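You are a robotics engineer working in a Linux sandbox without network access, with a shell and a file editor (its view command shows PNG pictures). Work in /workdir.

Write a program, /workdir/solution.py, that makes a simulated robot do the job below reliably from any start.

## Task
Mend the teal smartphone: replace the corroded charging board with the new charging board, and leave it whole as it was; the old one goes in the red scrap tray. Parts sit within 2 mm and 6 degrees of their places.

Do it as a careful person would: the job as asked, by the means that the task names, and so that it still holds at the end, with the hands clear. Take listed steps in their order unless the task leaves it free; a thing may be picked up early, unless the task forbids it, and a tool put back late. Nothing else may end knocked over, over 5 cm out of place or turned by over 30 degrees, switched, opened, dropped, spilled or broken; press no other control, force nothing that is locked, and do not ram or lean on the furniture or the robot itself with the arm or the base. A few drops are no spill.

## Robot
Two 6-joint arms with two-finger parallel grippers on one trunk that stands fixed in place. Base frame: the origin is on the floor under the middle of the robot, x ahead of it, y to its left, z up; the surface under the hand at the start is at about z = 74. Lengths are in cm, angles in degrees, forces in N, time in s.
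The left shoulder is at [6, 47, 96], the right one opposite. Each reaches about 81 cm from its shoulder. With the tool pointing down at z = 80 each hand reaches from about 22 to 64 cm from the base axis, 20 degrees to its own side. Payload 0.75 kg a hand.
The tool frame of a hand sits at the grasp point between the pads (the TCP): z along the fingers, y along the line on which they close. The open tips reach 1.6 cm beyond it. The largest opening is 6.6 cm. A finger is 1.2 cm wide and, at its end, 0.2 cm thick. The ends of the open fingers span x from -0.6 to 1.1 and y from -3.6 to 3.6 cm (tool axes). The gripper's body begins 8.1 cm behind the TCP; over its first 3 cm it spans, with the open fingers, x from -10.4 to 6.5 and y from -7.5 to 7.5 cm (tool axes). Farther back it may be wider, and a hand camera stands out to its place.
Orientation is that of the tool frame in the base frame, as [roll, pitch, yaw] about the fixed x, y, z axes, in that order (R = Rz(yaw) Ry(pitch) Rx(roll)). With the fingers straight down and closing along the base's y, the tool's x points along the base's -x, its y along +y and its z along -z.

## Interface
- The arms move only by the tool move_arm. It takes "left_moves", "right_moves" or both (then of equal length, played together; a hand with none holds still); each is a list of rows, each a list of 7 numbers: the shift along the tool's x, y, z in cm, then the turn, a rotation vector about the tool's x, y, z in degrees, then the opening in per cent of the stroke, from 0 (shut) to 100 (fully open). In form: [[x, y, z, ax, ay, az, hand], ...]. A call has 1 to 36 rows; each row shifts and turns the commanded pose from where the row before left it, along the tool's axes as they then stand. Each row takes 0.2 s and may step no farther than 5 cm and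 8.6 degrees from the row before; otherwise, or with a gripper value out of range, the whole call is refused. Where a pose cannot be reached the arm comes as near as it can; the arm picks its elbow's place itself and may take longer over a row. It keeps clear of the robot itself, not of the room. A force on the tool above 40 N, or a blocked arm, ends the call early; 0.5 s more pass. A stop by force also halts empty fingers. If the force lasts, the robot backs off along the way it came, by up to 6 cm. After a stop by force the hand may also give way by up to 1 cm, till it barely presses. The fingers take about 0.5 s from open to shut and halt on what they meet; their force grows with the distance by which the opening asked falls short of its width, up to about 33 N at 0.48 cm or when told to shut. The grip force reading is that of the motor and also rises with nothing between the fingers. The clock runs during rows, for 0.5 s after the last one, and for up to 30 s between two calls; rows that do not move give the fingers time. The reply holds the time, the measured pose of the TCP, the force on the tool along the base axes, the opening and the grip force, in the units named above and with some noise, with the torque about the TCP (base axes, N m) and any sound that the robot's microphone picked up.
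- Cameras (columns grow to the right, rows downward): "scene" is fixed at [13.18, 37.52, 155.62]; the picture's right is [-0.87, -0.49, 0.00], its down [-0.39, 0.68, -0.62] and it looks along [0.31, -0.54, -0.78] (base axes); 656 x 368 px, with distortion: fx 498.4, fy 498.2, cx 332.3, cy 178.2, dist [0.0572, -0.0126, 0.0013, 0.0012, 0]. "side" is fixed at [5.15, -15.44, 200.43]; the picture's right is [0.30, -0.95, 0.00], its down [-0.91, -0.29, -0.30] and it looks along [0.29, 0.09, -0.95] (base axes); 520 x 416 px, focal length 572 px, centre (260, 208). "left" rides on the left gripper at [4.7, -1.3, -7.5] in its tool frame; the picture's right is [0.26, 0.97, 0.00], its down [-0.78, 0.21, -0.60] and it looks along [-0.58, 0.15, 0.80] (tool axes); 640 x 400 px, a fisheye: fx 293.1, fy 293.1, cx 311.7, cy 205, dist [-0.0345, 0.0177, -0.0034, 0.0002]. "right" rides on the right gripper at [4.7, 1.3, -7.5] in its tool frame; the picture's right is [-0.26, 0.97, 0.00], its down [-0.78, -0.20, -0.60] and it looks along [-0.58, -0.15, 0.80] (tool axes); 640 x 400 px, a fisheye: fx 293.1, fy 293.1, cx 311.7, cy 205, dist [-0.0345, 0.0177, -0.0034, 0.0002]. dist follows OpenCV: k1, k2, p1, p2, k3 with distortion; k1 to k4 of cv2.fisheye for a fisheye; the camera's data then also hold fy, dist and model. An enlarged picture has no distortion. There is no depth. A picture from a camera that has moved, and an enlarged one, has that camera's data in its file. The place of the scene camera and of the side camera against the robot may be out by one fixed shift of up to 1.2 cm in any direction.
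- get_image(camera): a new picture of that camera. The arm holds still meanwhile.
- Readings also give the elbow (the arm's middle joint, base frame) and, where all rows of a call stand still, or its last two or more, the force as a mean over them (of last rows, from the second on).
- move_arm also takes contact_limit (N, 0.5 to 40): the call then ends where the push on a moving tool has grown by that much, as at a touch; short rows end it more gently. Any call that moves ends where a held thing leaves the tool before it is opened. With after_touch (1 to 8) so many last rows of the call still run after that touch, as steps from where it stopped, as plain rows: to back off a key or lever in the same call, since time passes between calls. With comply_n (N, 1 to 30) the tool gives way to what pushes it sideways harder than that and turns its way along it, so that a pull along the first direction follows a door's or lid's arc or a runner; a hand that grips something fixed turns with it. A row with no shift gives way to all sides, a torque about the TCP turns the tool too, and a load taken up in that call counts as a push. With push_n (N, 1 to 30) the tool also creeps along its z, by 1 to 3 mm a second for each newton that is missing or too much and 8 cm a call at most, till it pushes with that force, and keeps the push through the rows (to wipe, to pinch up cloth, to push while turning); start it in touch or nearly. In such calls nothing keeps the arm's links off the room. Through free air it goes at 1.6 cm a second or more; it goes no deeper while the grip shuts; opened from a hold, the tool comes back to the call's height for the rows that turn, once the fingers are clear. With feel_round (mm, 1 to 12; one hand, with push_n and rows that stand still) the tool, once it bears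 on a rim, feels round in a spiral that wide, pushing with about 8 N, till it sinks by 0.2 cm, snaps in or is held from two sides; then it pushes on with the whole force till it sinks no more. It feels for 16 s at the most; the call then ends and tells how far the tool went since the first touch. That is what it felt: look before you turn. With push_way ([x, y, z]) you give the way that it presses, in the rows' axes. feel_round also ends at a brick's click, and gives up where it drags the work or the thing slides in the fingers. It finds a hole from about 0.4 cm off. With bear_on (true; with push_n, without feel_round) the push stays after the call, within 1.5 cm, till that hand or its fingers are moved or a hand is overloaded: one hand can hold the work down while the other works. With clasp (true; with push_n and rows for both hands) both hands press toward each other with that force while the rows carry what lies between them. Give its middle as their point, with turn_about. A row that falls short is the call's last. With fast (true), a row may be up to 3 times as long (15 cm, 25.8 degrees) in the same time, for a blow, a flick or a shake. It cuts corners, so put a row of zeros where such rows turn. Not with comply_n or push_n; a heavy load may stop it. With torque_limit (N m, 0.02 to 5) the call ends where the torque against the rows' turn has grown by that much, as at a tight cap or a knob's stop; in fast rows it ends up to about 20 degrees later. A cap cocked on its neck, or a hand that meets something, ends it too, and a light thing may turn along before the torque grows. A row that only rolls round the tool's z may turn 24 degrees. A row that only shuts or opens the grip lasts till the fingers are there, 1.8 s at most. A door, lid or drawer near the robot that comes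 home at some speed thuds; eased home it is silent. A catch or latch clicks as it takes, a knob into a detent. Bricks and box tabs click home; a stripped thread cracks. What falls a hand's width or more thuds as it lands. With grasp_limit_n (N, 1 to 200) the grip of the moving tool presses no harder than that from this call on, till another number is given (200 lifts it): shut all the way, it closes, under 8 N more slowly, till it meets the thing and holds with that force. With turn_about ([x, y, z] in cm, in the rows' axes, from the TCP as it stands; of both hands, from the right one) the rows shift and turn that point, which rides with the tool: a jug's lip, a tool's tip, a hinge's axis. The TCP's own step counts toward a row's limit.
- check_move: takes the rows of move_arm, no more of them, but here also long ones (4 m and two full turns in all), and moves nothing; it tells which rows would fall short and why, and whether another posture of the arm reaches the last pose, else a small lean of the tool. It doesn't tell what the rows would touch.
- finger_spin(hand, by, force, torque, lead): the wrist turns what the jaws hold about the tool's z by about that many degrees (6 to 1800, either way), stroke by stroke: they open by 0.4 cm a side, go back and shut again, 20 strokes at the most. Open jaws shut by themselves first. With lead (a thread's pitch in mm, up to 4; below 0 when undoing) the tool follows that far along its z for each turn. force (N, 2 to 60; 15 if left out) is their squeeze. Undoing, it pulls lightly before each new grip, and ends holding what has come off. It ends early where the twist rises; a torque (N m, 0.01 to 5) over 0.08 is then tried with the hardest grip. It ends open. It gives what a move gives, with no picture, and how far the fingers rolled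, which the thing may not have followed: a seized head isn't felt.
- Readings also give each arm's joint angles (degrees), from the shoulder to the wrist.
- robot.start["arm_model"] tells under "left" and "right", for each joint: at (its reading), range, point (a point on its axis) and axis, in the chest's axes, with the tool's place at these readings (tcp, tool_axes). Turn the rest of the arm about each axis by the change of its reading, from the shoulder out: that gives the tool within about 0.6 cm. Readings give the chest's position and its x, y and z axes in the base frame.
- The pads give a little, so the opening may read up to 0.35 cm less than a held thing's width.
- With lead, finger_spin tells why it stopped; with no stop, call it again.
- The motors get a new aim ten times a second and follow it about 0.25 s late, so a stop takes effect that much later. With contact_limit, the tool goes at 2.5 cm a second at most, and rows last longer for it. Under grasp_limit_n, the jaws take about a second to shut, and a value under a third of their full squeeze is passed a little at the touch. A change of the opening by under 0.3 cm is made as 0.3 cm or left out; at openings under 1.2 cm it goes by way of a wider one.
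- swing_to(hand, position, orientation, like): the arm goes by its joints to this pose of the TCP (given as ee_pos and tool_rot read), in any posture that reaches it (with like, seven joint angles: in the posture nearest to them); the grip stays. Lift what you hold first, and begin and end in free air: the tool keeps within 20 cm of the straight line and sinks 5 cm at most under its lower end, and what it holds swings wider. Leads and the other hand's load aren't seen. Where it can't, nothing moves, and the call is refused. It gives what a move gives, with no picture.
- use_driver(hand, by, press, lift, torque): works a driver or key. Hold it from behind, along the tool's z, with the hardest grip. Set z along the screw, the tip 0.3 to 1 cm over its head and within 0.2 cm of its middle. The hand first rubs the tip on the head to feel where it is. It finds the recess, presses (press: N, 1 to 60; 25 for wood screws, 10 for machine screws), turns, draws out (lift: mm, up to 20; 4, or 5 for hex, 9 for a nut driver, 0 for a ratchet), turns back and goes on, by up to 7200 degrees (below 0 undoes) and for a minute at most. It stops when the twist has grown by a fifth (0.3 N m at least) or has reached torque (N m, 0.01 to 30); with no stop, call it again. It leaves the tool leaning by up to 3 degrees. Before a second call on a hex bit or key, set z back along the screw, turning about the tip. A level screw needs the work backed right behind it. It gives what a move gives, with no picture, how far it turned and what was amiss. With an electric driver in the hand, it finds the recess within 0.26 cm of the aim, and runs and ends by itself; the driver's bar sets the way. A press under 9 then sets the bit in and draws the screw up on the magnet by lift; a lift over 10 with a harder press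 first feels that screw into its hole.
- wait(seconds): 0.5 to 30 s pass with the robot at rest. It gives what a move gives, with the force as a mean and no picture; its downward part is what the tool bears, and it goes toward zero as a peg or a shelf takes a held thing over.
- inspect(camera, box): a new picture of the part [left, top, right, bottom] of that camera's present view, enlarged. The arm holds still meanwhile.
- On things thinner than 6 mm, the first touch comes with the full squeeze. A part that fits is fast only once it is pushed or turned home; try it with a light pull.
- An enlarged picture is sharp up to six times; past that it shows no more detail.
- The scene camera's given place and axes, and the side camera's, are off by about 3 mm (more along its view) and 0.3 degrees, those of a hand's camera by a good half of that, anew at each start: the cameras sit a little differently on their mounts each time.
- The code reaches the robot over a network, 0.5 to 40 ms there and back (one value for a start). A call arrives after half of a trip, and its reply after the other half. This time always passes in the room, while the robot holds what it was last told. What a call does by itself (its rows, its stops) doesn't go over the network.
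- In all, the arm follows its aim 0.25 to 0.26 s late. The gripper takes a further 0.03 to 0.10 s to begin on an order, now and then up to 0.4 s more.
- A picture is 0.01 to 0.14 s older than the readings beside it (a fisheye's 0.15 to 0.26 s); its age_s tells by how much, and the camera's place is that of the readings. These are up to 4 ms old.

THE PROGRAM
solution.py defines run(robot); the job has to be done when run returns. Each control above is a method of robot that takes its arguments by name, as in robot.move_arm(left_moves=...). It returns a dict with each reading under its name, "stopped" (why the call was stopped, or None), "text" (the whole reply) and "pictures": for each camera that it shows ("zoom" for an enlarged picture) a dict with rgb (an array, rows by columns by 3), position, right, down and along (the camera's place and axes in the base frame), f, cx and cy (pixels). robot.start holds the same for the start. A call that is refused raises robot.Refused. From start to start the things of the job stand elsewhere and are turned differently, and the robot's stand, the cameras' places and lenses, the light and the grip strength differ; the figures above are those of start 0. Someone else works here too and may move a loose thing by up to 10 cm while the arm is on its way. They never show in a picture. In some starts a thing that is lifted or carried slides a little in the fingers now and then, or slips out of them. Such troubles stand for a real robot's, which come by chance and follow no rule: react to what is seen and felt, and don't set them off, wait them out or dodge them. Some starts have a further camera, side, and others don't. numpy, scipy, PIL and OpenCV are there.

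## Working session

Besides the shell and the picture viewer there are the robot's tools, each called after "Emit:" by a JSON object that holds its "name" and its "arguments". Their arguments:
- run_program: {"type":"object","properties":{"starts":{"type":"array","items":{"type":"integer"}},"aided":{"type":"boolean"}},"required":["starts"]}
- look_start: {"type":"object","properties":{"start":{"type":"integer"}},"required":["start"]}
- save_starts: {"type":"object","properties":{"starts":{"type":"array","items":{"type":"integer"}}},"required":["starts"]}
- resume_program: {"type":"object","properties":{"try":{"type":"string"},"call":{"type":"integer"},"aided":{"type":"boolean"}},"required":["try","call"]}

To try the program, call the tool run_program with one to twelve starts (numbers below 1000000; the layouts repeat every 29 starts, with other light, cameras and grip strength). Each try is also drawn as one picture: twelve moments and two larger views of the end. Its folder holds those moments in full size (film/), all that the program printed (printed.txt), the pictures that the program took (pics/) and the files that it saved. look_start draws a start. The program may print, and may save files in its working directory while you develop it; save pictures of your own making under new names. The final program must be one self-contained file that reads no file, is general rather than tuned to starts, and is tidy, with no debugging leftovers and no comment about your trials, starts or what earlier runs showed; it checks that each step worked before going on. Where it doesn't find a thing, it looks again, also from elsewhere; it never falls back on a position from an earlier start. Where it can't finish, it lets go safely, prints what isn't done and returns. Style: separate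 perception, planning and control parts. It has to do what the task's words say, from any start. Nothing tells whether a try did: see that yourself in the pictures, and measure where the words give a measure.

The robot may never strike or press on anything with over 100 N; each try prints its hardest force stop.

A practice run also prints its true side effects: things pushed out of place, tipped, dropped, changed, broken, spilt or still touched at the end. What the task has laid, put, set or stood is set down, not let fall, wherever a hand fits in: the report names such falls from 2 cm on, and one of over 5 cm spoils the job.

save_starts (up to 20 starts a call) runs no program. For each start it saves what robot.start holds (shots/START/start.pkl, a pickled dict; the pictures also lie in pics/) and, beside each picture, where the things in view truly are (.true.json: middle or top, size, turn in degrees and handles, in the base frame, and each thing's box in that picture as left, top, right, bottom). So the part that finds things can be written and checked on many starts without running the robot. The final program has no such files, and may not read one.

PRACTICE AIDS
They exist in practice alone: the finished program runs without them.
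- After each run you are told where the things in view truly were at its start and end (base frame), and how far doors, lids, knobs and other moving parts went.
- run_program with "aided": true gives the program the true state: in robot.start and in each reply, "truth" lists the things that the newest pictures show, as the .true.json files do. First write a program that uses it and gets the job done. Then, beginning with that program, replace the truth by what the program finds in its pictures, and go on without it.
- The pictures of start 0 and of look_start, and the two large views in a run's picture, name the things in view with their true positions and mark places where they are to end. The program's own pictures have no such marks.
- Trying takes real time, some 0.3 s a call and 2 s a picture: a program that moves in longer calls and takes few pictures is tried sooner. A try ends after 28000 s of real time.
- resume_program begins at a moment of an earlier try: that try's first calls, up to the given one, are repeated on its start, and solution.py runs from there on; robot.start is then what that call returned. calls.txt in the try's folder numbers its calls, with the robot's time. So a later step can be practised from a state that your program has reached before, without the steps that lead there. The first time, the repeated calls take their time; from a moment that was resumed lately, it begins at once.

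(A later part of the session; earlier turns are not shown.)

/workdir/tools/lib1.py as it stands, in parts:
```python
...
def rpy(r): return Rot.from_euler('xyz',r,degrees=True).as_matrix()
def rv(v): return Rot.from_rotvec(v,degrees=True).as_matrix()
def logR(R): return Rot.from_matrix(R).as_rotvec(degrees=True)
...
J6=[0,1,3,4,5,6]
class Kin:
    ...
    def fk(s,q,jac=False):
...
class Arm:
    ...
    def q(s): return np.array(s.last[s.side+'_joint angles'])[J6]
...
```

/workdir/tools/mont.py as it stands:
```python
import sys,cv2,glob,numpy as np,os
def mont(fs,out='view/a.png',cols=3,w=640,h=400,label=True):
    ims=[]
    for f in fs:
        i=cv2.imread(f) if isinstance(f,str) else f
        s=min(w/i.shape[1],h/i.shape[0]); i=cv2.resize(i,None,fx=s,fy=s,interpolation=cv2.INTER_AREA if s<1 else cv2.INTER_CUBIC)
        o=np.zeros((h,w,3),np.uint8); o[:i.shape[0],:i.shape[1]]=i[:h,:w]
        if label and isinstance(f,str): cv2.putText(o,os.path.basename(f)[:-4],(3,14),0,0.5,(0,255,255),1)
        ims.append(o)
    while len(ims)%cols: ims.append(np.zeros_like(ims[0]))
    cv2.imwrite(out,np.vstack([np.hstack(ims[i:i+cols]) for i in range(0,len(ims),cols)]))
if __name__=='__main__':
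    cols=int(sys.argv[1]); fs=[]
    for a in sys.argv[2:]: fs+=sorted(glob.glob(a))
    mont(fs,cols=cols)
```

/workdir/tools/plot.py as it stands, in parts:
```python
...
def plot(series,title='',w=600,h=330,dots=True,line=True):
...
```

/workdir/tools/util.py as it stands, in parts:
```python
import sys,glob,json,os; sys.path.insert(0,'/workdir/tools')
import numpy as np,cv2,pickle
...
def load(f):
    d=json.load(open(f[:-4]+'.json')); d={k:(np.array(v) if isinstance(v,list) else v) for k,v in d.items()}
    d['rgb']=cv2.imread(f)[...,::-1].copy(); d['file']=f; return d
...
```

View /workdir/view/a.png

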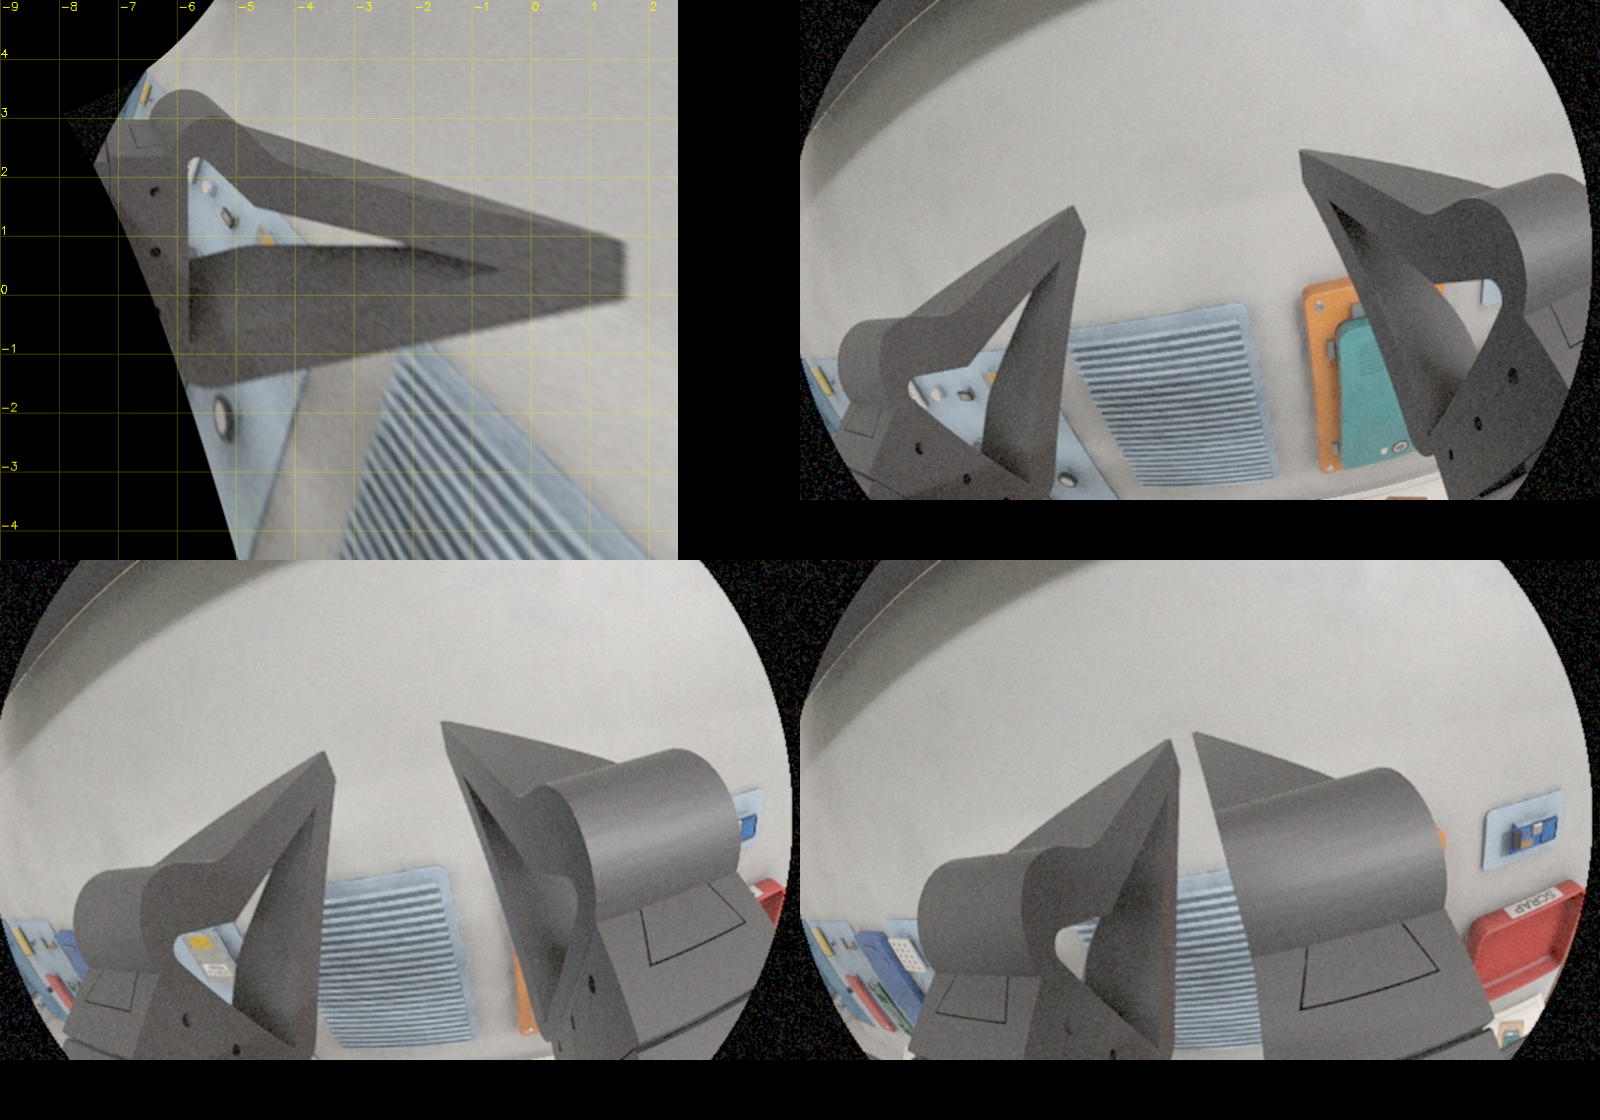

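```bash
mkdir -p /workdir/src; cd /workdir; cat > src/a_base.py <<'E'
"""Mend the teal smartphone: swap its corroded charging board for the new one.

The file has four parts: shapes (what things look like), perception (where they are),
control (moving the soft arms) and planning (the steps of the repair and their checks).
Lengths are in cm and angles in degrees.  Poses are 4 x 4 matrices.
"""
import cv2
import numpy as np
from scipy.spatial import ConvexHull
from scipy.spatial.transform import Rotation


class Trouble(Exception):
    """A step could not be done."""


def turn(vector):
    return Rotation.from_rotvec(vector, degrees=True).as_matrix()


def turn_of(matrix):
    return Rotation.from_matrix(matrix).as_rotvec(degrees=True)


def pose(position=(0, 0, 0), rotation=None, yaw=0.0):
    result = np.eye(4)
    result[:3, :3] = turn([0, 0, yaw]) if rotation is None else rotation
    result[:3, 3] = position
    return result


def inverse(p):
    return pose(-p[:3, :3].T @ p[:3, 3], p[:3, :3].T)


def apply(p, points):
    return np.asarray(points, float) @ p[:3, :3].T + p[:3, 3]


def nudge(step):
    """The pose for a small step: three shifts, then a rotation vector."""
    return pose(step[:3], turn(step[3:]))


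def step_of(p):
    return np.r_[p[:3, 3], turn_of(p[:3, :3])]


def yaw_of(p):
    return float(np.degrees(np.arctan2(p[1, 0], p[0, 0])))


def wrap(angle, period=360.0):
    return (angle + period / 2) % period - period / 2


E
cat > src/b_solid.py <<'E'
# ----------------------------------------------------------------------------- shapes

class Solid:
    """A convex solid of one colour, with the edges by which it can be found."""

    def __init__(self, corners, colour, edges=(), side=None):
        planes = ConvexHull(corners).equations
        self.planes = planes[np.unique(planes.round(5), axis=0, return_index=True)[1]]
        self.corners = np.asarray(corners, float)
        self.colour = np.array(colour, float)
        self.side = 0.7 * self.colour if side is None else np.array(side, float)
        self.edges = list(edges)


def prism(outline, z0, z1, colour, side=None, sharp=True):
    low = np.c_[outline, np.full(len(outline), z0)]
    top = np.c_[outline, np.full(len(outline), z1)]
    rings = [top, low] if z1 - z0 > 0.08 else [top]
    edges = [(ring[i - 1], ring[i]) for ring in rings for i in range(len(ring))]
    return Solid(np.r_[low, top], colour, edges if sharp else (), side)


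def box(x0, x1, y0, y1, z0, z1, colour, radius=0.0, **options):
    corners = [(x1, y1), (x0, y1), (x0, y0), (x1, y0)]
    if radius:
        signs = np.array([(1, 1), (-1, 1), (-1, -1), (1, -1)])
        corners = [c - radius * s + radius * np.array([np.cos(a), np.sin(a)])
                   for k, (c, s) in enumerate(zip(np.array(corners), signs))
                   for a in np.radians(90 * k + np.arange(0, 91, 22.5))]
    return prism(np.array(corners, float), z0, z1, colour, **options)


def disc(x, y, radius, z0, z1, colour, **options):
    angles = np.radians(np.arange(0, 360, 18))
    return prism(np.c_[x + radius * np.cos(angles), y + radius * np.sin(angles)], z0, z1, colour, **options)


class Body:
    """A rigid thing made of solids."""

    def __init__(self, solids, spacing=0.1):
        self.solids = solids
        self.corners = np.concatenate([s.corners for s in solids])
        self.middles = np.array([(s.corners.min(0) + s.corners.max(0)) / 2 for s in solids])
        self.radii = np.array([np.linalg.norm(s.corners - m, axis=1).max() for s, m in zip(solids, self.middles)])
        points, tangents = [np.zeros((0, 3))], [np.zeros((0, 3))]
        for solid in solids:
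            for a, b in solid.edges:
                length = np.linalg.norm(b - a)
                count = max(1, int(length / spacing))
                points.append(a + np.outer((np.arange(count) + 0.5) / count, b - a))
                tangents.append(np.tile((b - a) / length, (count, 1)))
        self.points, self.tangents = np.concatenate(points), np.concatenate(tangents)

    def cast(self, origin, rays):
        """How far each unit ray goes till it meets the body, and the colour there."""
        depth, colour = np.full(len(rays), np.inf), np.zeros((len(rays), 3))
        offsets = self.middles - origin
        near = (offsets ** 2).sum(1)[:, None] - (offsets @ rays.T) ** 2 < self.radii[:, None] ** 2
        for solid, candidates in zip(self.solids, near):
            index = np.flatnonzero(candidates)
            if not len(index):
                continue
            rate = rays[index] @ solid.planes[:, :3].T
            reach = -(solid.planes[:, :3] @ origin + solid.planes[:, 3]) / np.where(rate == 0, 1e-12, rate)
            entries = np.where(rate < 0, reach, -np.inf)
            enter, leave = entries.max(1), np.where(rate >= 0, reach, np.inf).min(1)
            hit = (enter < leave) & (enter > 0) & (enter < depth[index])
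            on_top = solid.planes[entries[hit].argmax(1), 2] > 0.5
            depth[index[hit]] = enter[hit]
            colour[index[hit]] = np.where(on_top[:, None], solid.colour, solid.side)
        return depth, colour


E
cat > src/d_vision.py <<'E'
# ----------------------------------------------------------------------------- perception

class View:
    """A picture with its lens.  Points are given in the camera's own frame."""

    def __init__(self, picture):
        self.rgb = picture["rgb"]
        self.height, self.width = self.rgb.shape[:2]
        self.focal = np.array([picture["f"], picture.get("fy", picture["f"])], float)
        self.centre = np.array([picture["cx"], picture["cy"]], float) - 0.5
        self.model, self.dist = picture.get("model"), picture.get("dist")
        axes = np.c_[picture["right"], picture["down"], picture["along"]]
        self.pose = pose(picture["position"], Rotation.from_matrix(axes).as_matrix())
        self.smooth = cv2.GaussianBlur(self.rgb.astype(np.float32), (0, 0), 0.8)

    def bend(self, flat):
        k, r2 = self.dist, (flat ** 2).sum(-1, keepdims=True)
        x, y = flat[..., :1], flat[..., 1:]
        skew = np.concatenate([2 * k[2] * x * y + k[3] * (r2 + 2 * x * x),
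                               k[2] * (r2 + 2 * y * y) + 2 * k[3] * x * y], -1)
        return flat * (1 + r2 * (k[0] + r2 * (k[1] + r2 * k[4]))) + skew

    def stretch(self, angle):
        k, a2 = self.dist, angle ** 2
        return 1 + a2 * (k[0] + a2 * (k[1] + a2 * (k[2] + a2 * k[3])))

    def project(self, points):
        if self.model == "fisheye":
            radius = np.linalg.norm(points[..., :2], axis=-1, keepdims=True) + 1e-12
            angle = np.arctan2(radius, points[..., 2:])
            flat = points[..., :2] / radius * angle * self.stretch(angle)
        else:
            flat = points[..., :2] / np.maximum(points[..., 2:], 1e-3)
            if self.model:
                flat = self.bend(np.clip(flat, -1.5, 1.5))
        return flat * self.focal + self.centre

    def rays(self, pixels):
        flat = (pixels - self.centre) / self.focal
        if self.model == "fisheye":
            angle = radius = np.linalg.norm(flat, axis=-1, keepdims=True) + 1e-12
            for _ in range(5):
                angle = radius / self.stretch(angle)
            return np.concatenate([flat / radius * np.sin(angle), np.cos(angle)], -1)
        ideal = flat
        for _ in range(5 if self.model else 0):
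            ideal = ideal + flat - self.bend(ideal)
        rays = np.concatenate([ideal, np.ones_like(ideal[..., :1])], -1)
        return rays / np.linalg.norm(rays, axis=-1, keepdims=True)

    def holds(self, pixels, margin=3):
        inside = (pixels > margin).all(-1) & (pixels < [self.width - 1 - margin, self.height - 1 - margin]).all(-1)
        if self.model == "fisheye":
            inside &= np.linalg.norm((pixels - self.centre) / self.focal, axis=-1) < 1.0
        return inside

    def sample(self, pixels):
        grid = pixels.astype(np.float32).reshape(len(pixels), -1, 2)
        values = cv2.remap(self.smooth, grid[..., 0], grid[..., 1], cv2.INTER_LINEAR, borderMode=cv2.BORDER_REPLICATE)
        return values.reshape(*pixels.shape[:-1], 3)


def cast(scene, rays):
    """Depth, colour and index of the body that each camera ray meets first in a list of (body, pose)."""
    depth, colour, which = np.full(len(rays), np.inf), np.tile(BENCH_GREY, (len(rays), 1)), np.full(len(rays), -1)
    for index, (body, place) in enumerate(scene):
        back = inverse(place)
        d, c = body.cast(back[:3, 3], rays @ back[:3, :3].T)
        nearer = d < depth
        depth[nearer], colour[nearer], which[nearer] = d[nearer], c[nearer], index
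    return depth, colour, which


def tone(colour):
    return np.log(colour + 18.0)


class Edges:
    """The visible edge points of some bodies in one view, with the edge strength across each of them."""

    STRIDE = 0.5

    def __init__(self, view, scene, targets, frame, reach, limit=900, vague=()):
        self.view = view
        points = np.concatenate([apply(scene[i][1], scene[i][0].points) for i in targets])
        tangents = np.concatenate([scene[i][0].tangents @ scene[i][1][:3, :3].T for i in targets])
        pixels = view.project(points)
        keep = np.flatnonzero(view.holds(pixels, 5) & (points[:, 2] > 1))
        keep = keep[np.random.default_rng(0).permutation(len(keep))[:3 * limit]]
        points, tangents, pixels = points[keep], tangents[keep], pixels[keep]
        along = view.project(points + 0.01 * tangents) - pixels
        normals = along[:, ::-1] * [1, -1] / (np.linalg.norm(along, axis=1, keepdims=True) + 1e-12)
        offsets = np.array([-4.0, -1.3, 1.3, 4.0])
        probes = pixels[None] + offsets[:, None, None] * normals[None]
        depth, colour, which = cast(scene, view.rays(probes.reshape(-1, 2)))
        depth, colour, which = depth.reshape(4, -1), colour.reshape(4, -1, 3), which.reshape(4, -1)
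        distance = np.linalg.norm(points, axis=1)
        slack = 0.03 + 5 * distance / view.focal[0]
        contrast = tone(colour[2]) - tone(colour[1])
        good = (depth[1:3].min(0) > distance - slack) & (np.abs(depth[1:3] - distance).min(0) < 2 * slack)
        good &= (np.linalg.norm(contrast, axis=1) > 0.55) & ~np.isin(which, vague).any(0)
        keep = np.flatnonzero(good)[:limit]
        self.points = apply(inverse(frame), points[keep])
        self.pixels, self.normals = pixels[keep], normals[keep]
        self.scale = view.focal[0] / np.median(distance[keep]) if len(keep) else 1.0
        self.count = len(keep)
        self.span = int(np.ceil((reach * self.scale + 2) / self.STRIDE))
        if self.count:
            self.measure(contrast[keep])

    def measure(self, contrast):
        steps = np.arange(-self.span - 3, self.span + 4) * self.STRIDE
        sideways = self.normals[:, None, ::-1] * [1, -1]
        line = self.pixels[:, None] + steps[None, :, None] * self.normals[:, None]
        values = sum(self.view.sample(line + k * sideways) for k in (-1.5, 0, 1.5)) / 3
        size = np.linalg.norm(contrast, axis=1)[:, None]
        way = (contrast / size)[:, None]
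        change = tone(values[:, 6:]) - tone(values[:, :-6])
        match = (change * way).sum(2)
        stray = np.linalg.norm(change - match[..., None] * way, axis=2)
        self.strength = np.tanh(np.maximum(match - 0.6 * stray, 0) / (0.45 * np.minimum(size, 1.6)))
        self.slope = ((values[:, 5:-1] - values[:, 1:-5]) * np.sign(way)).sum(2)

    def shifts(self, frame):
        """How far each point has moved across its edge, in pixels, with the bodies at this pose."""
        return ((self.view.project(apply(frame, self.points)) - self.pixels) * self.normals).sum(1)

    def jacobian(self, frame):
        base = self.shifts(frame)
        return base, np.stack([(self.shifts(frame @ nudge(d * 1e-3)) - base) * 1e3 for d in np.eye(6)], 1)

    def score(self, shifts):
        index = np.clip(np.rint(shifts / self.STRIDE).astype(int) + self.span, 0, 2 * self.span)
        return self.strength[np.arange(self.count), index].sum(-1)

    def nearest(self, shifts, window):
        """For each point the best edge near its present shift: its place in pixels, and its strength."""
        rows = np.arange(self.count)
        steps = np.arange(-self.span, self.span + 1) * self.STRIDE
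        weighted = self.strength * np.exp(-0.5 * ((steps - shifts[:, None]) / window) ** 2)
        index = np.clip(weighted.argmax(1), 1, 2 * self.span - 1)
        strength = self.strength[rows, index]
        for _ in range(3):
            around = np.stack([self.slope[rows, index + k] for k in (0, -1, 1)])
            index = np.clip(index + np.array([0, -1, 1])[around.argmax(0)], 1, 2 * self.span - 1)
        a, b, c = (self.slope[rows, index + k] for k in (-1, 0, 1))
        fine = np.clip(0.5 * (a - c) / np.minimum(a - 2 * b + c, -1e-6), -0.6, 0.6)
        return steps[index] + fine * self.STRIDE, strength


class Fit:
    """A fitted pose, the share of its edges that were found, their number and the spread of the result."""

    def __init__(self, frame, support=0.0, count=0, covariance=None):
        self.frame, self.support, self.count = frame, support, count
        self.covariance = np.eye(6) * 1e4 if covariance is None else covariance


def sweep(edge_sets, frame, reach, twist):
    """The best shift and turn in the frame's own plane, tried out on a grid."""
    cell = max(reach / 12, 1.0 / max(e.scale for e in edge_sets))
    line = np.arange(-int(reach / cell), int(reach / cell) + 1) * cell
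    radius = max(np.linalg.norm(e.points[:, :2], axis=1).max() for e in edge_sets)
    turns = int(min(8, np.radians(twist) * radius / cell))
    grid = np.stack(np.meshgrid(line, line), -1).reshape(-1, 2)
    best, best_score = frame, -1.0
    for angle in np.arange(-turns, turns + 1) * twist / max(turns, 1):
        turned, total = frame @ pose(yaw=angle), 0.0
        for edges in edge_sets:
            base, jacobian = edges.jacobian(turned)
            total = total + edges.score(base + grid @ jacobian[:, :2].T)
        total = total * (1 - 0.08 * (grid ** 2).sum(1) / reach ** 2 - 0.04 * (angle / max(twist, 1e-6)) ** 2)
        if total.max() > best_score:
            best, best_score = turned @ pose([*grid[total.argmax()], 0]), total.max()
    return best


def polish(edge_sets, frame, prior, spread, windows):
    """Robust least squares on the edge distances, with the pose held to its prior by the given spread."""
    stiffness = np.diag(1.0 / np.asarray(spread, float) ** 2)
    for window in windows:
        normal, pull = stiffness.copy(), -stiffness @ step_of(inverse(prior) @ frame)
        found = 0.0
        for edges in edge_sets:
            shifts, jacobian = edges.jacobian(frame)
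            places, strength = edges.nearest(shifts, window)
            misses = places - shifts
            weights = strength * np.exp(-0.5 * (misses / window) ** 2) * (strength > 0.2) / (4.0 * window) ** 2
            normal += jacobian.T @ (jacobian * weights[:, None])
            pull += jacobian.T @ (weights * misses)
            found += ((np.abs(misses) < 1.5) & (strength > 0.3)).sum()
        frame = frame @ nudge(np.linalg.solve(normal, pull))
    count = sum(e.count for e in edge_sets)
    return Fit(frame, found / count, count, np.linalg.inv(normal))


def fit(views, movers, others, frame, spread, reach=0.3, twist=0.0, vague=()):
    """Find the pose, in the camera, of a frame that carries the movers.

    movers lists (body, pose in the frame); others and vague list (body, pose in the camera).
    Both hide what lies behind them, but no edge next to a vague body is used.
    """
    prior, result = frame, Fit(frame)
    for stage in range(3):
        scene = [(body, frame @ place) for body, place in movers] + list(others) + list(vague)
        unsure = list(range(len(scene) - len(vague), len(scene)))
        search = (1.6 * reach + 0.05 * twist, min(reach, 0.2), 0.06)[stage]
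        edge_sets = [Edges(v, scene, range(len(movers)), frame, search, vague=unsure) for v in views]
        edge_sets = [e for e in edge_sets if e.count >= 8]
        if not edge_sets:
            return result
        wide = max(2.5, 0.3 * reach * max(e.scale for e in edge_sets))
        if stage == 0:
            frame = sweep(edge_sets, frame, reach, twist)
        windows = (np.geomspace(wide, 2.0, 6), (2.5, 2.0, 1.5, 1.2), (1.3, 1.0, 1.0))[stage]
        result = polish(edge_sets, frame, prior, spread, windows)
        frame = result.frame
    return result


E
cat > src/c_models.py <<'E'
BENCH_GREY = np.array([140.0, 138.0, 135.0])
ORANGE, TEAL, STEEL, BLACK = (175, 82, 28), (35, 100, 100), (150, 150, 150), (25, 25, 25)
STOP_GREY, WHITE, FINGER_GREY = (95, 95, 97), (180, 175, 170), (35, 33, 32)

HOLDER = Body(
    [box(-8.2, 8.2, -4.4, 4.4, -1.4, 0, ORANGE, radius=0.6)]
    + [disc(x, y, 0.29, 0, 0.04, (120, 118, 115)) for x in (-7.45, 7.45) for y in (-3.65, 3.65)]
    + [box(x - 0.63, x + 0.63, y - 0.2, y + 0.2, 0, 0.3, STOP_GREY) for x in (-4.7, 4.7) for y in (-3.25, 3.25)]
    + [box(x - 0.4, x + 0.4, -1.85, 1.85, 0, 0.3, STOP_GREY) for x in (-6.85, 6.85)])
COVER = Body([box(-6.3, 6.3, -2.9, 2.9, 0.5, 1.4, TEAL, radius=0.8),
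              disc(4.95, 1.55, 0.69, 1.4, 1.44, BLACK), box(4.62, 5.24, 0.08, 0.5, 1.4, 1.41, WHITE)])
FRAME = Body([box(-6.3, 6.3, -2.9, 2.9, 0, 0.5, (35, 35, 37), radius=0.8)])


def finger(sign):
    """One finger in the tool frame, with its gripping face at y = 0."""
    def corners(rows):
        return np.array([(x, sign * y, z) for x, z, thickness in rows for y in (0, thickness)])
    blade = corners([(0.89, 1.6, 0.15), (-0.1, 1.6, 0.15), (2.3, -4.4, 2.0), (-1.55, -5.4, 2.2)])
    edges = [(blade[a], blade[b]) for a, b in ((0, 1), (0, 2), (1, 5), (2, 6))]
    knuckle = corners([(2.1 + 0.95 * np.cos(a), -5.6 + 0.95 * np.sin(a), 2.3) for a in np.radians(range(0, 360, 30))]
                      + [(2.6, -8.0, 2.3), (-1.6, -8.0, 2.3), (-1.6, -5.4, 2.3)])
    return Body([Solid(blade, FINGER_GREY, edges, FINGER_GREY), Solid(knuckle, FINGER_GREY, (), FINGER_GREY)], 0.04)


FINGERS = {sign: finger(sign) for sign in (-1, 1)}


E
cat > tools/dv.py <<'E'
import sys,glob,os,json,pickle
sys.path.insert(0,'/workdir/tools')
from util import load,last,mont
for f in sorted(glob.glob('/workdir/src/[a-y]_*.py')): exec(compile(open(f).read(),f,'exec'))
np.set_printoptions(precision=3,suppress=True,linewidth=200)
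def overlay(view,scene,targets,vague=(),gain=1.0,scale=1.0):
    im=(255*(view.rgb[...,::-1]/255.)**(1/gain)).astype(np.uint8).copy()
    if scale!=1: im=cv2.resize(im,None,fx=scale,fy=scale,interpolation=cv2.INTER_CUBIC)
    e=Edges(view,scene,targets,np.eye(4),0.05,limit=4000,vague=vague)
    if e.count:
        pl,s=e.nearest(np.zeros(e.count),1.0)
        for p,a,b in zip(e.pixels,pl,s):
            cv2.circle(im,tuple(int(round(x)) for x in ((p+0.5)*scale-0.5)*16),16,(0,255,0) if abs(a)<1.5 and b>0.3 else (0,0,255),-1,cv2.LINE_AA,4)
    return im
def top(view,frame,z,xr,yr,s=60,grid=1.0,gain=1.0):
    xs=np.arange(xr[0],xr[1],1/s);ys=np.arange(yr[1],yr[0],-1/s)
    X,Y=np.meshgrid(xs,ys);P=np.stack([X,Y,np.full_like(X,z)],-1)
    u=view.project(apply(frame,P)).astype(np.float32)
    im=cv2.remap(view.rgb,u[...,0],u[...,1],cv2.INTER_CUBIC)[...,::-1].copy()
    if gain!=1: im=(255*(im/255.)**(1/gain)).astype(np.uint8)
    if grid:
        o=im.copy()
        gx=np.arange(np.ceil(xr[0]/grid)*grid,xr[1],grid);gy=np.arange(np.ceil(yr[0]/grid)*grid,yr[1],grid)
        for x in gx: k=int(round((x-xr[0])*s)); cv2.line(o,(k,0),(k,im.shape[0]),(0,255,255),1)
        for y in gy: k=int(round((yr[1]-y)*s)); cv2.line(o,(0,k),(im.shape[1],k),(0,255,255),1)
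        im=cv2.addWeighted(im,0.75,o,0.25,0)
        for x in gx: cv2.putText(im,f'{x:.3g}' if abs(x)>1e-6 else '0',(int(round((x-xr[0])*s))+1,10),0,0.38,(0,255,255))
        for y in gy: cv2.putText(im,f'{y:.3g}' if abs(y)>1e-6 else '0',(0,int(round((yr[1]-y)*s))-2),0,0.38,(0,255,255))
    return im
def mount0(side):
    s=1 if side=='right' else -1
    R=np.c_[[-0.2555*s,0.9668,0],[-0.776,-0.205*s,-0.5965],[-0.5765,-0.1525*s,0.8026]]
    return pose([4.7,1.3*s,-7.5],Rotation.from_matrix(R).as_matrix())
def fing(mount,gap): return [(FINGERS[s],inverse(mount)@pose([0,s*gap/2,0])) for s in(-1,1)]
E
cat > /tmp/a.py <<'E'
exec(open('tools/dv.py').read())
import time
fs=sorted(glob.glob('runs/007_start8/pics/*zoom.png'))
W=pose([48.8,-14.5,75.4]); ims=[]; out=[]
for k in range(5):
    vs=[View(load(f)) for f in fs[3*k:3*k+3]]
    fr=inverse(vs[0].pose)@W; mv=[(b,np.eye(4)) for b in (HOLDER,COVER,FRAME)]; fg=fing(mount0('right'),6.6)
    t=time.time()
    r=fit(vs[:1],mv,[],fr,[1,1,1,4,4,4],reach=2.5,twist=5,vague=fg)
    r=fit(vs,mv,[],r.frame,[1,1,1,4,4,4],reach=0.3,vague=fg)
    print(r.support,r.count,step_of(inverse(W)@vs[0].pose@r.frame),np.sqrt(np.diag(r.covariance)),time.time()-t)
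    out.append((fs[3*k:3*k+3],r.frame))
    if k in(0,4):
      for v in vs: ims.append(overlay(v,[(b,r.frame) for b,_ in mv]+fg,[0,1,2,3,4]))
pickle.dump(out,open('/tmp/jig.pkl','wb'))
mont(ims,cols=3,w=640,h=640)
E
python3 /tmp/a.py
```

```text
0.790625 2240 [-0.441  0.407 -0.209  2.192  1.     1.951] [0.006 0.003 0.014 0.161 0.145 0.045] 0.5527830123901367
0.41544983513895434 2123 [ 0.501  0.732 -0.158  3.012  1.216  1.981] [0.027 0.004 0.022 0.242 0.328 0.064] 0.5181365013122559
0.799722479185939 2162 [-0.41   0.018 -0.365  1.181  1.178  1.442] [0.007 0.003 0.012 0.135 0.076 0.044] 0.5560166835784912
0.707286432160804 1592 [-0.422  0.309 -0.152  2.08   0.922  1.585] [0.007 0.007 0.015 0.218 0.152 0.067] 0.4128913879394531
0.7989575577066269 1343 [-0.392  0.264 -0.209  2.235  0.957  1.792] [0.007 0.007 0.012 0.18  0.16  0.074] 0.38968682289123535
```

View /workdir/view/a.png

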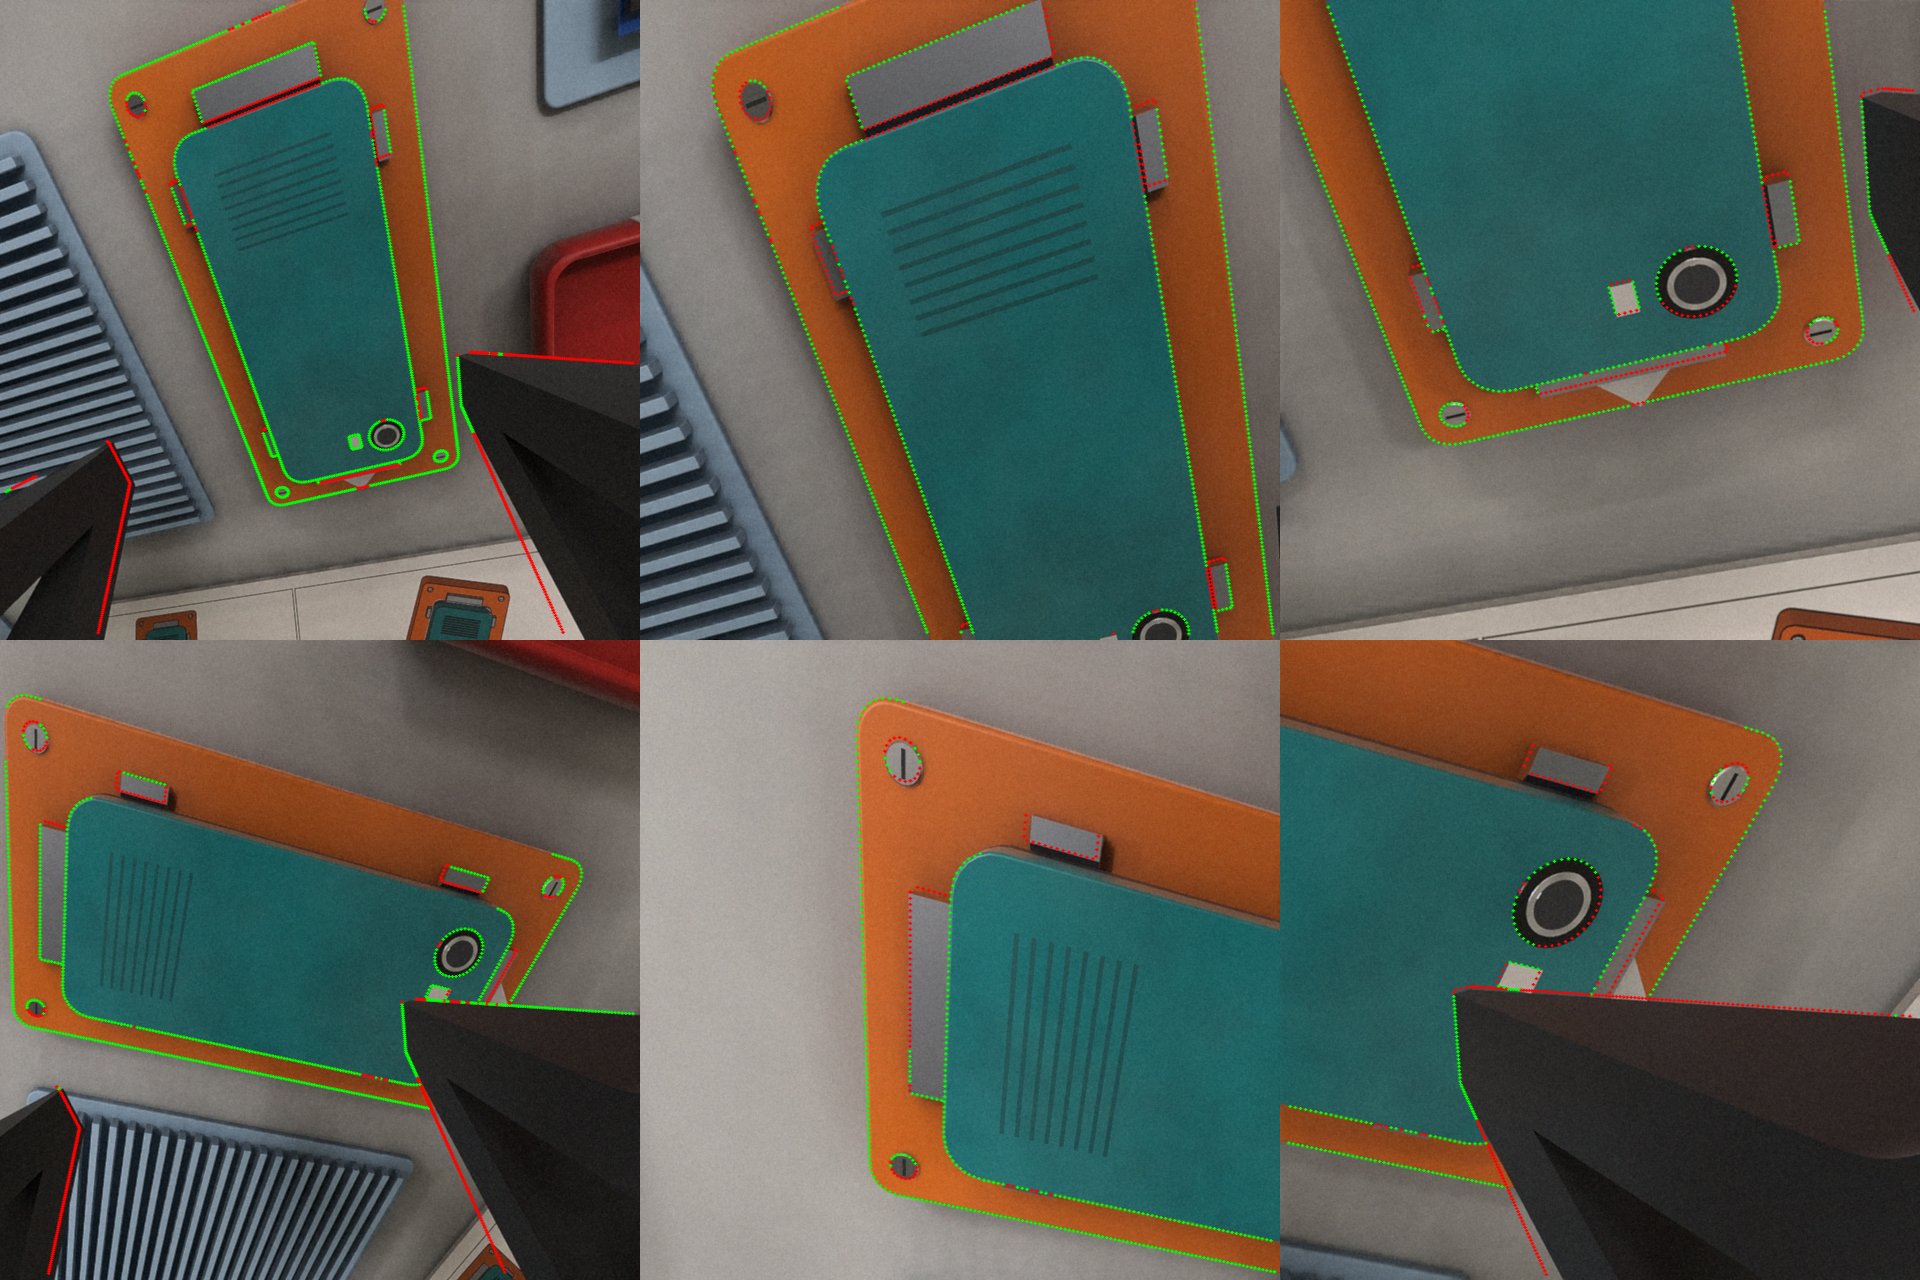

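```bash
cd /workdir; cat > /tmp/a.py <<'E'
import sys,glob; sys.path.insert(0,'tools')
from lib1 import *; from plot import *
st,log=pickle.load(open('runs/006_start8/log.pkl','rb'))
k=Kin(st,'right')
def est(r,side='right'):
    q0=np.array(r[side+'_joint angles'])[J6]; q=q0.copy()
    for it in range(2):
        p,R,J=k.fk(q,True)
        A=np.vstack([np.eye(6)/0.03,J[:3]/0.008,J[3:]/0.03]); b=np.r_[(q0-q)/0.03,(r[side+'_ee_pos']-p)/0.008,logR(rpy(r[side+'_tool_rot'])@R.T)/0.03]
        d=np.linalg.lstsq(A,b,rcond=None)[0]; q+=d
    return q,(b-A@d)
rec=[]
for i,(n,a,r) in enumerate(log):
    if n=='note':
        r=log[i-1][2]; q,res=est(r)
        e=k.pt[0]+rv(k.ax[0]*(q[0]-k.at[0]))@(k.pt[1]+rv(k.ax[1]*(q[1]-k.at[1]))@(k.pt[2]-k.pt[1])-k.pt[0])
        rec.append((a['j'],a['qc'],q,res,np.array(r['right_elbow'])-e,r['right_ee_pos'],r['chest position']))
print(np.array([r[3] for r in rec]).std(0)); print(np.array([r[4] for r in rec]).std(0),np.array([r[4] for r in rec]).mean(0))
print(np.array([r[5] for r in rec[-7:]]))
qc=np.array([r[1] for r in rec]);q=np.array([r[2] for r in rec])
grid([plot([(np.arange(len(q)),q[:,j]-qc[-1,j]),(np.arange(len(q)),qc[:,j]-qc[-1,j])],f'j{j}',w=900,h=300) for j in range(6)],2)
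E
python3 /tmp/a.py
```

```text
[0.974 0.863 0.737 0.698 0.607 0.683 0.499 0.448 0.308 0.78  0.791 0.681]
[0.033 0.027 0.034] [ 0.008  0.012 -0.011]
[[ 46.08 -12.64  83.61]
 [ 46.11 -12.6   83.64]
 [ 46.13 -12.57  83.67]
 [ 46.13 -12.56  83.68]
 [ 46.13 -12.56  83.68]
 [ 46.13 -12.55  83.68]
 [ 46.13 -12.55  83.67]]
```

View /workdir/view/a.png

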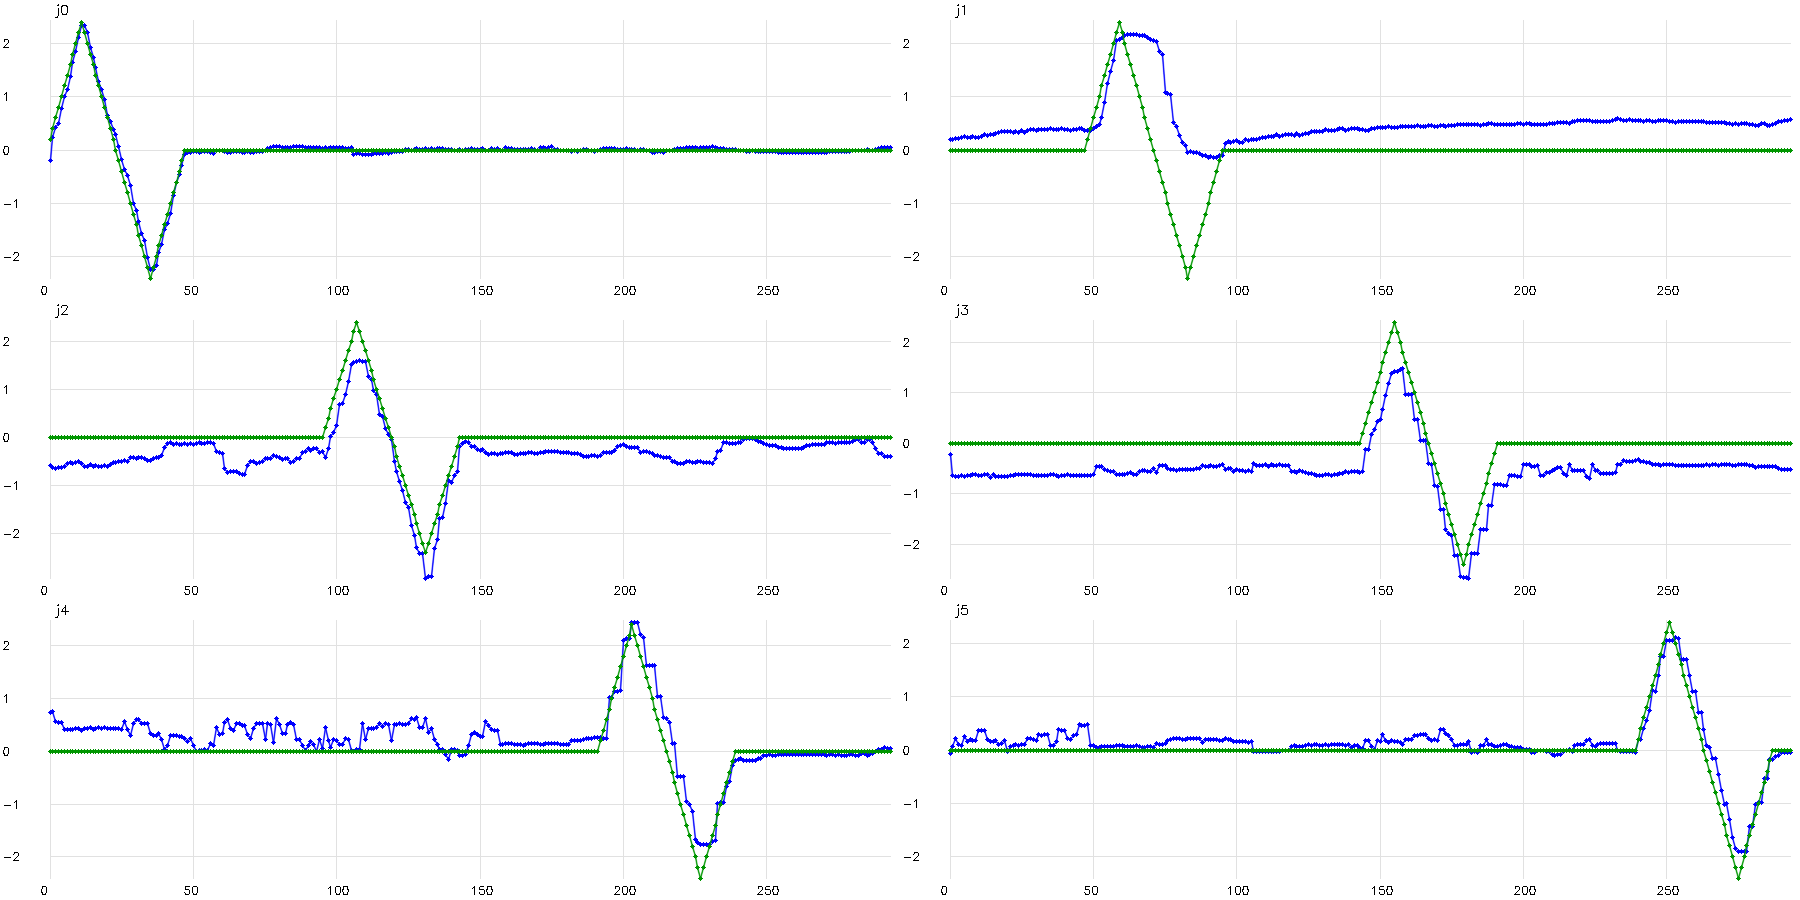

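```bash
cd /workdir; cat >> /tmp/a.py <<'E'
F=np.array([log[i-1][2]['right_force']+log[i-1][2]['right_ft_torque'] for i,(n,a,r) in enumerate(log) if n=='note'])
tau=[]
for qq,f in zip(q,F):
    p,R,J=k.fk(qq,True); J[:3]*=180/np.pi/100
    tau.append(np.r_[J[:3,:3].T@f[:3],J[3:,3:].T@f[3:]])
tau=np.array(tau); n=np.arange(len(q))
sc=[0.5,0.5,0.15,2,1,5]
grid([plot([(n,q[:,j]-qc[:,j]),(n,tau[:,j]*sc[j])],f'j{j} err(blue) tau*{sc[j]}',w=900,h=300) for j in range(6)],2)
E
python3 /tmp/a.py >/dev/null
```

```text
(no output)
```

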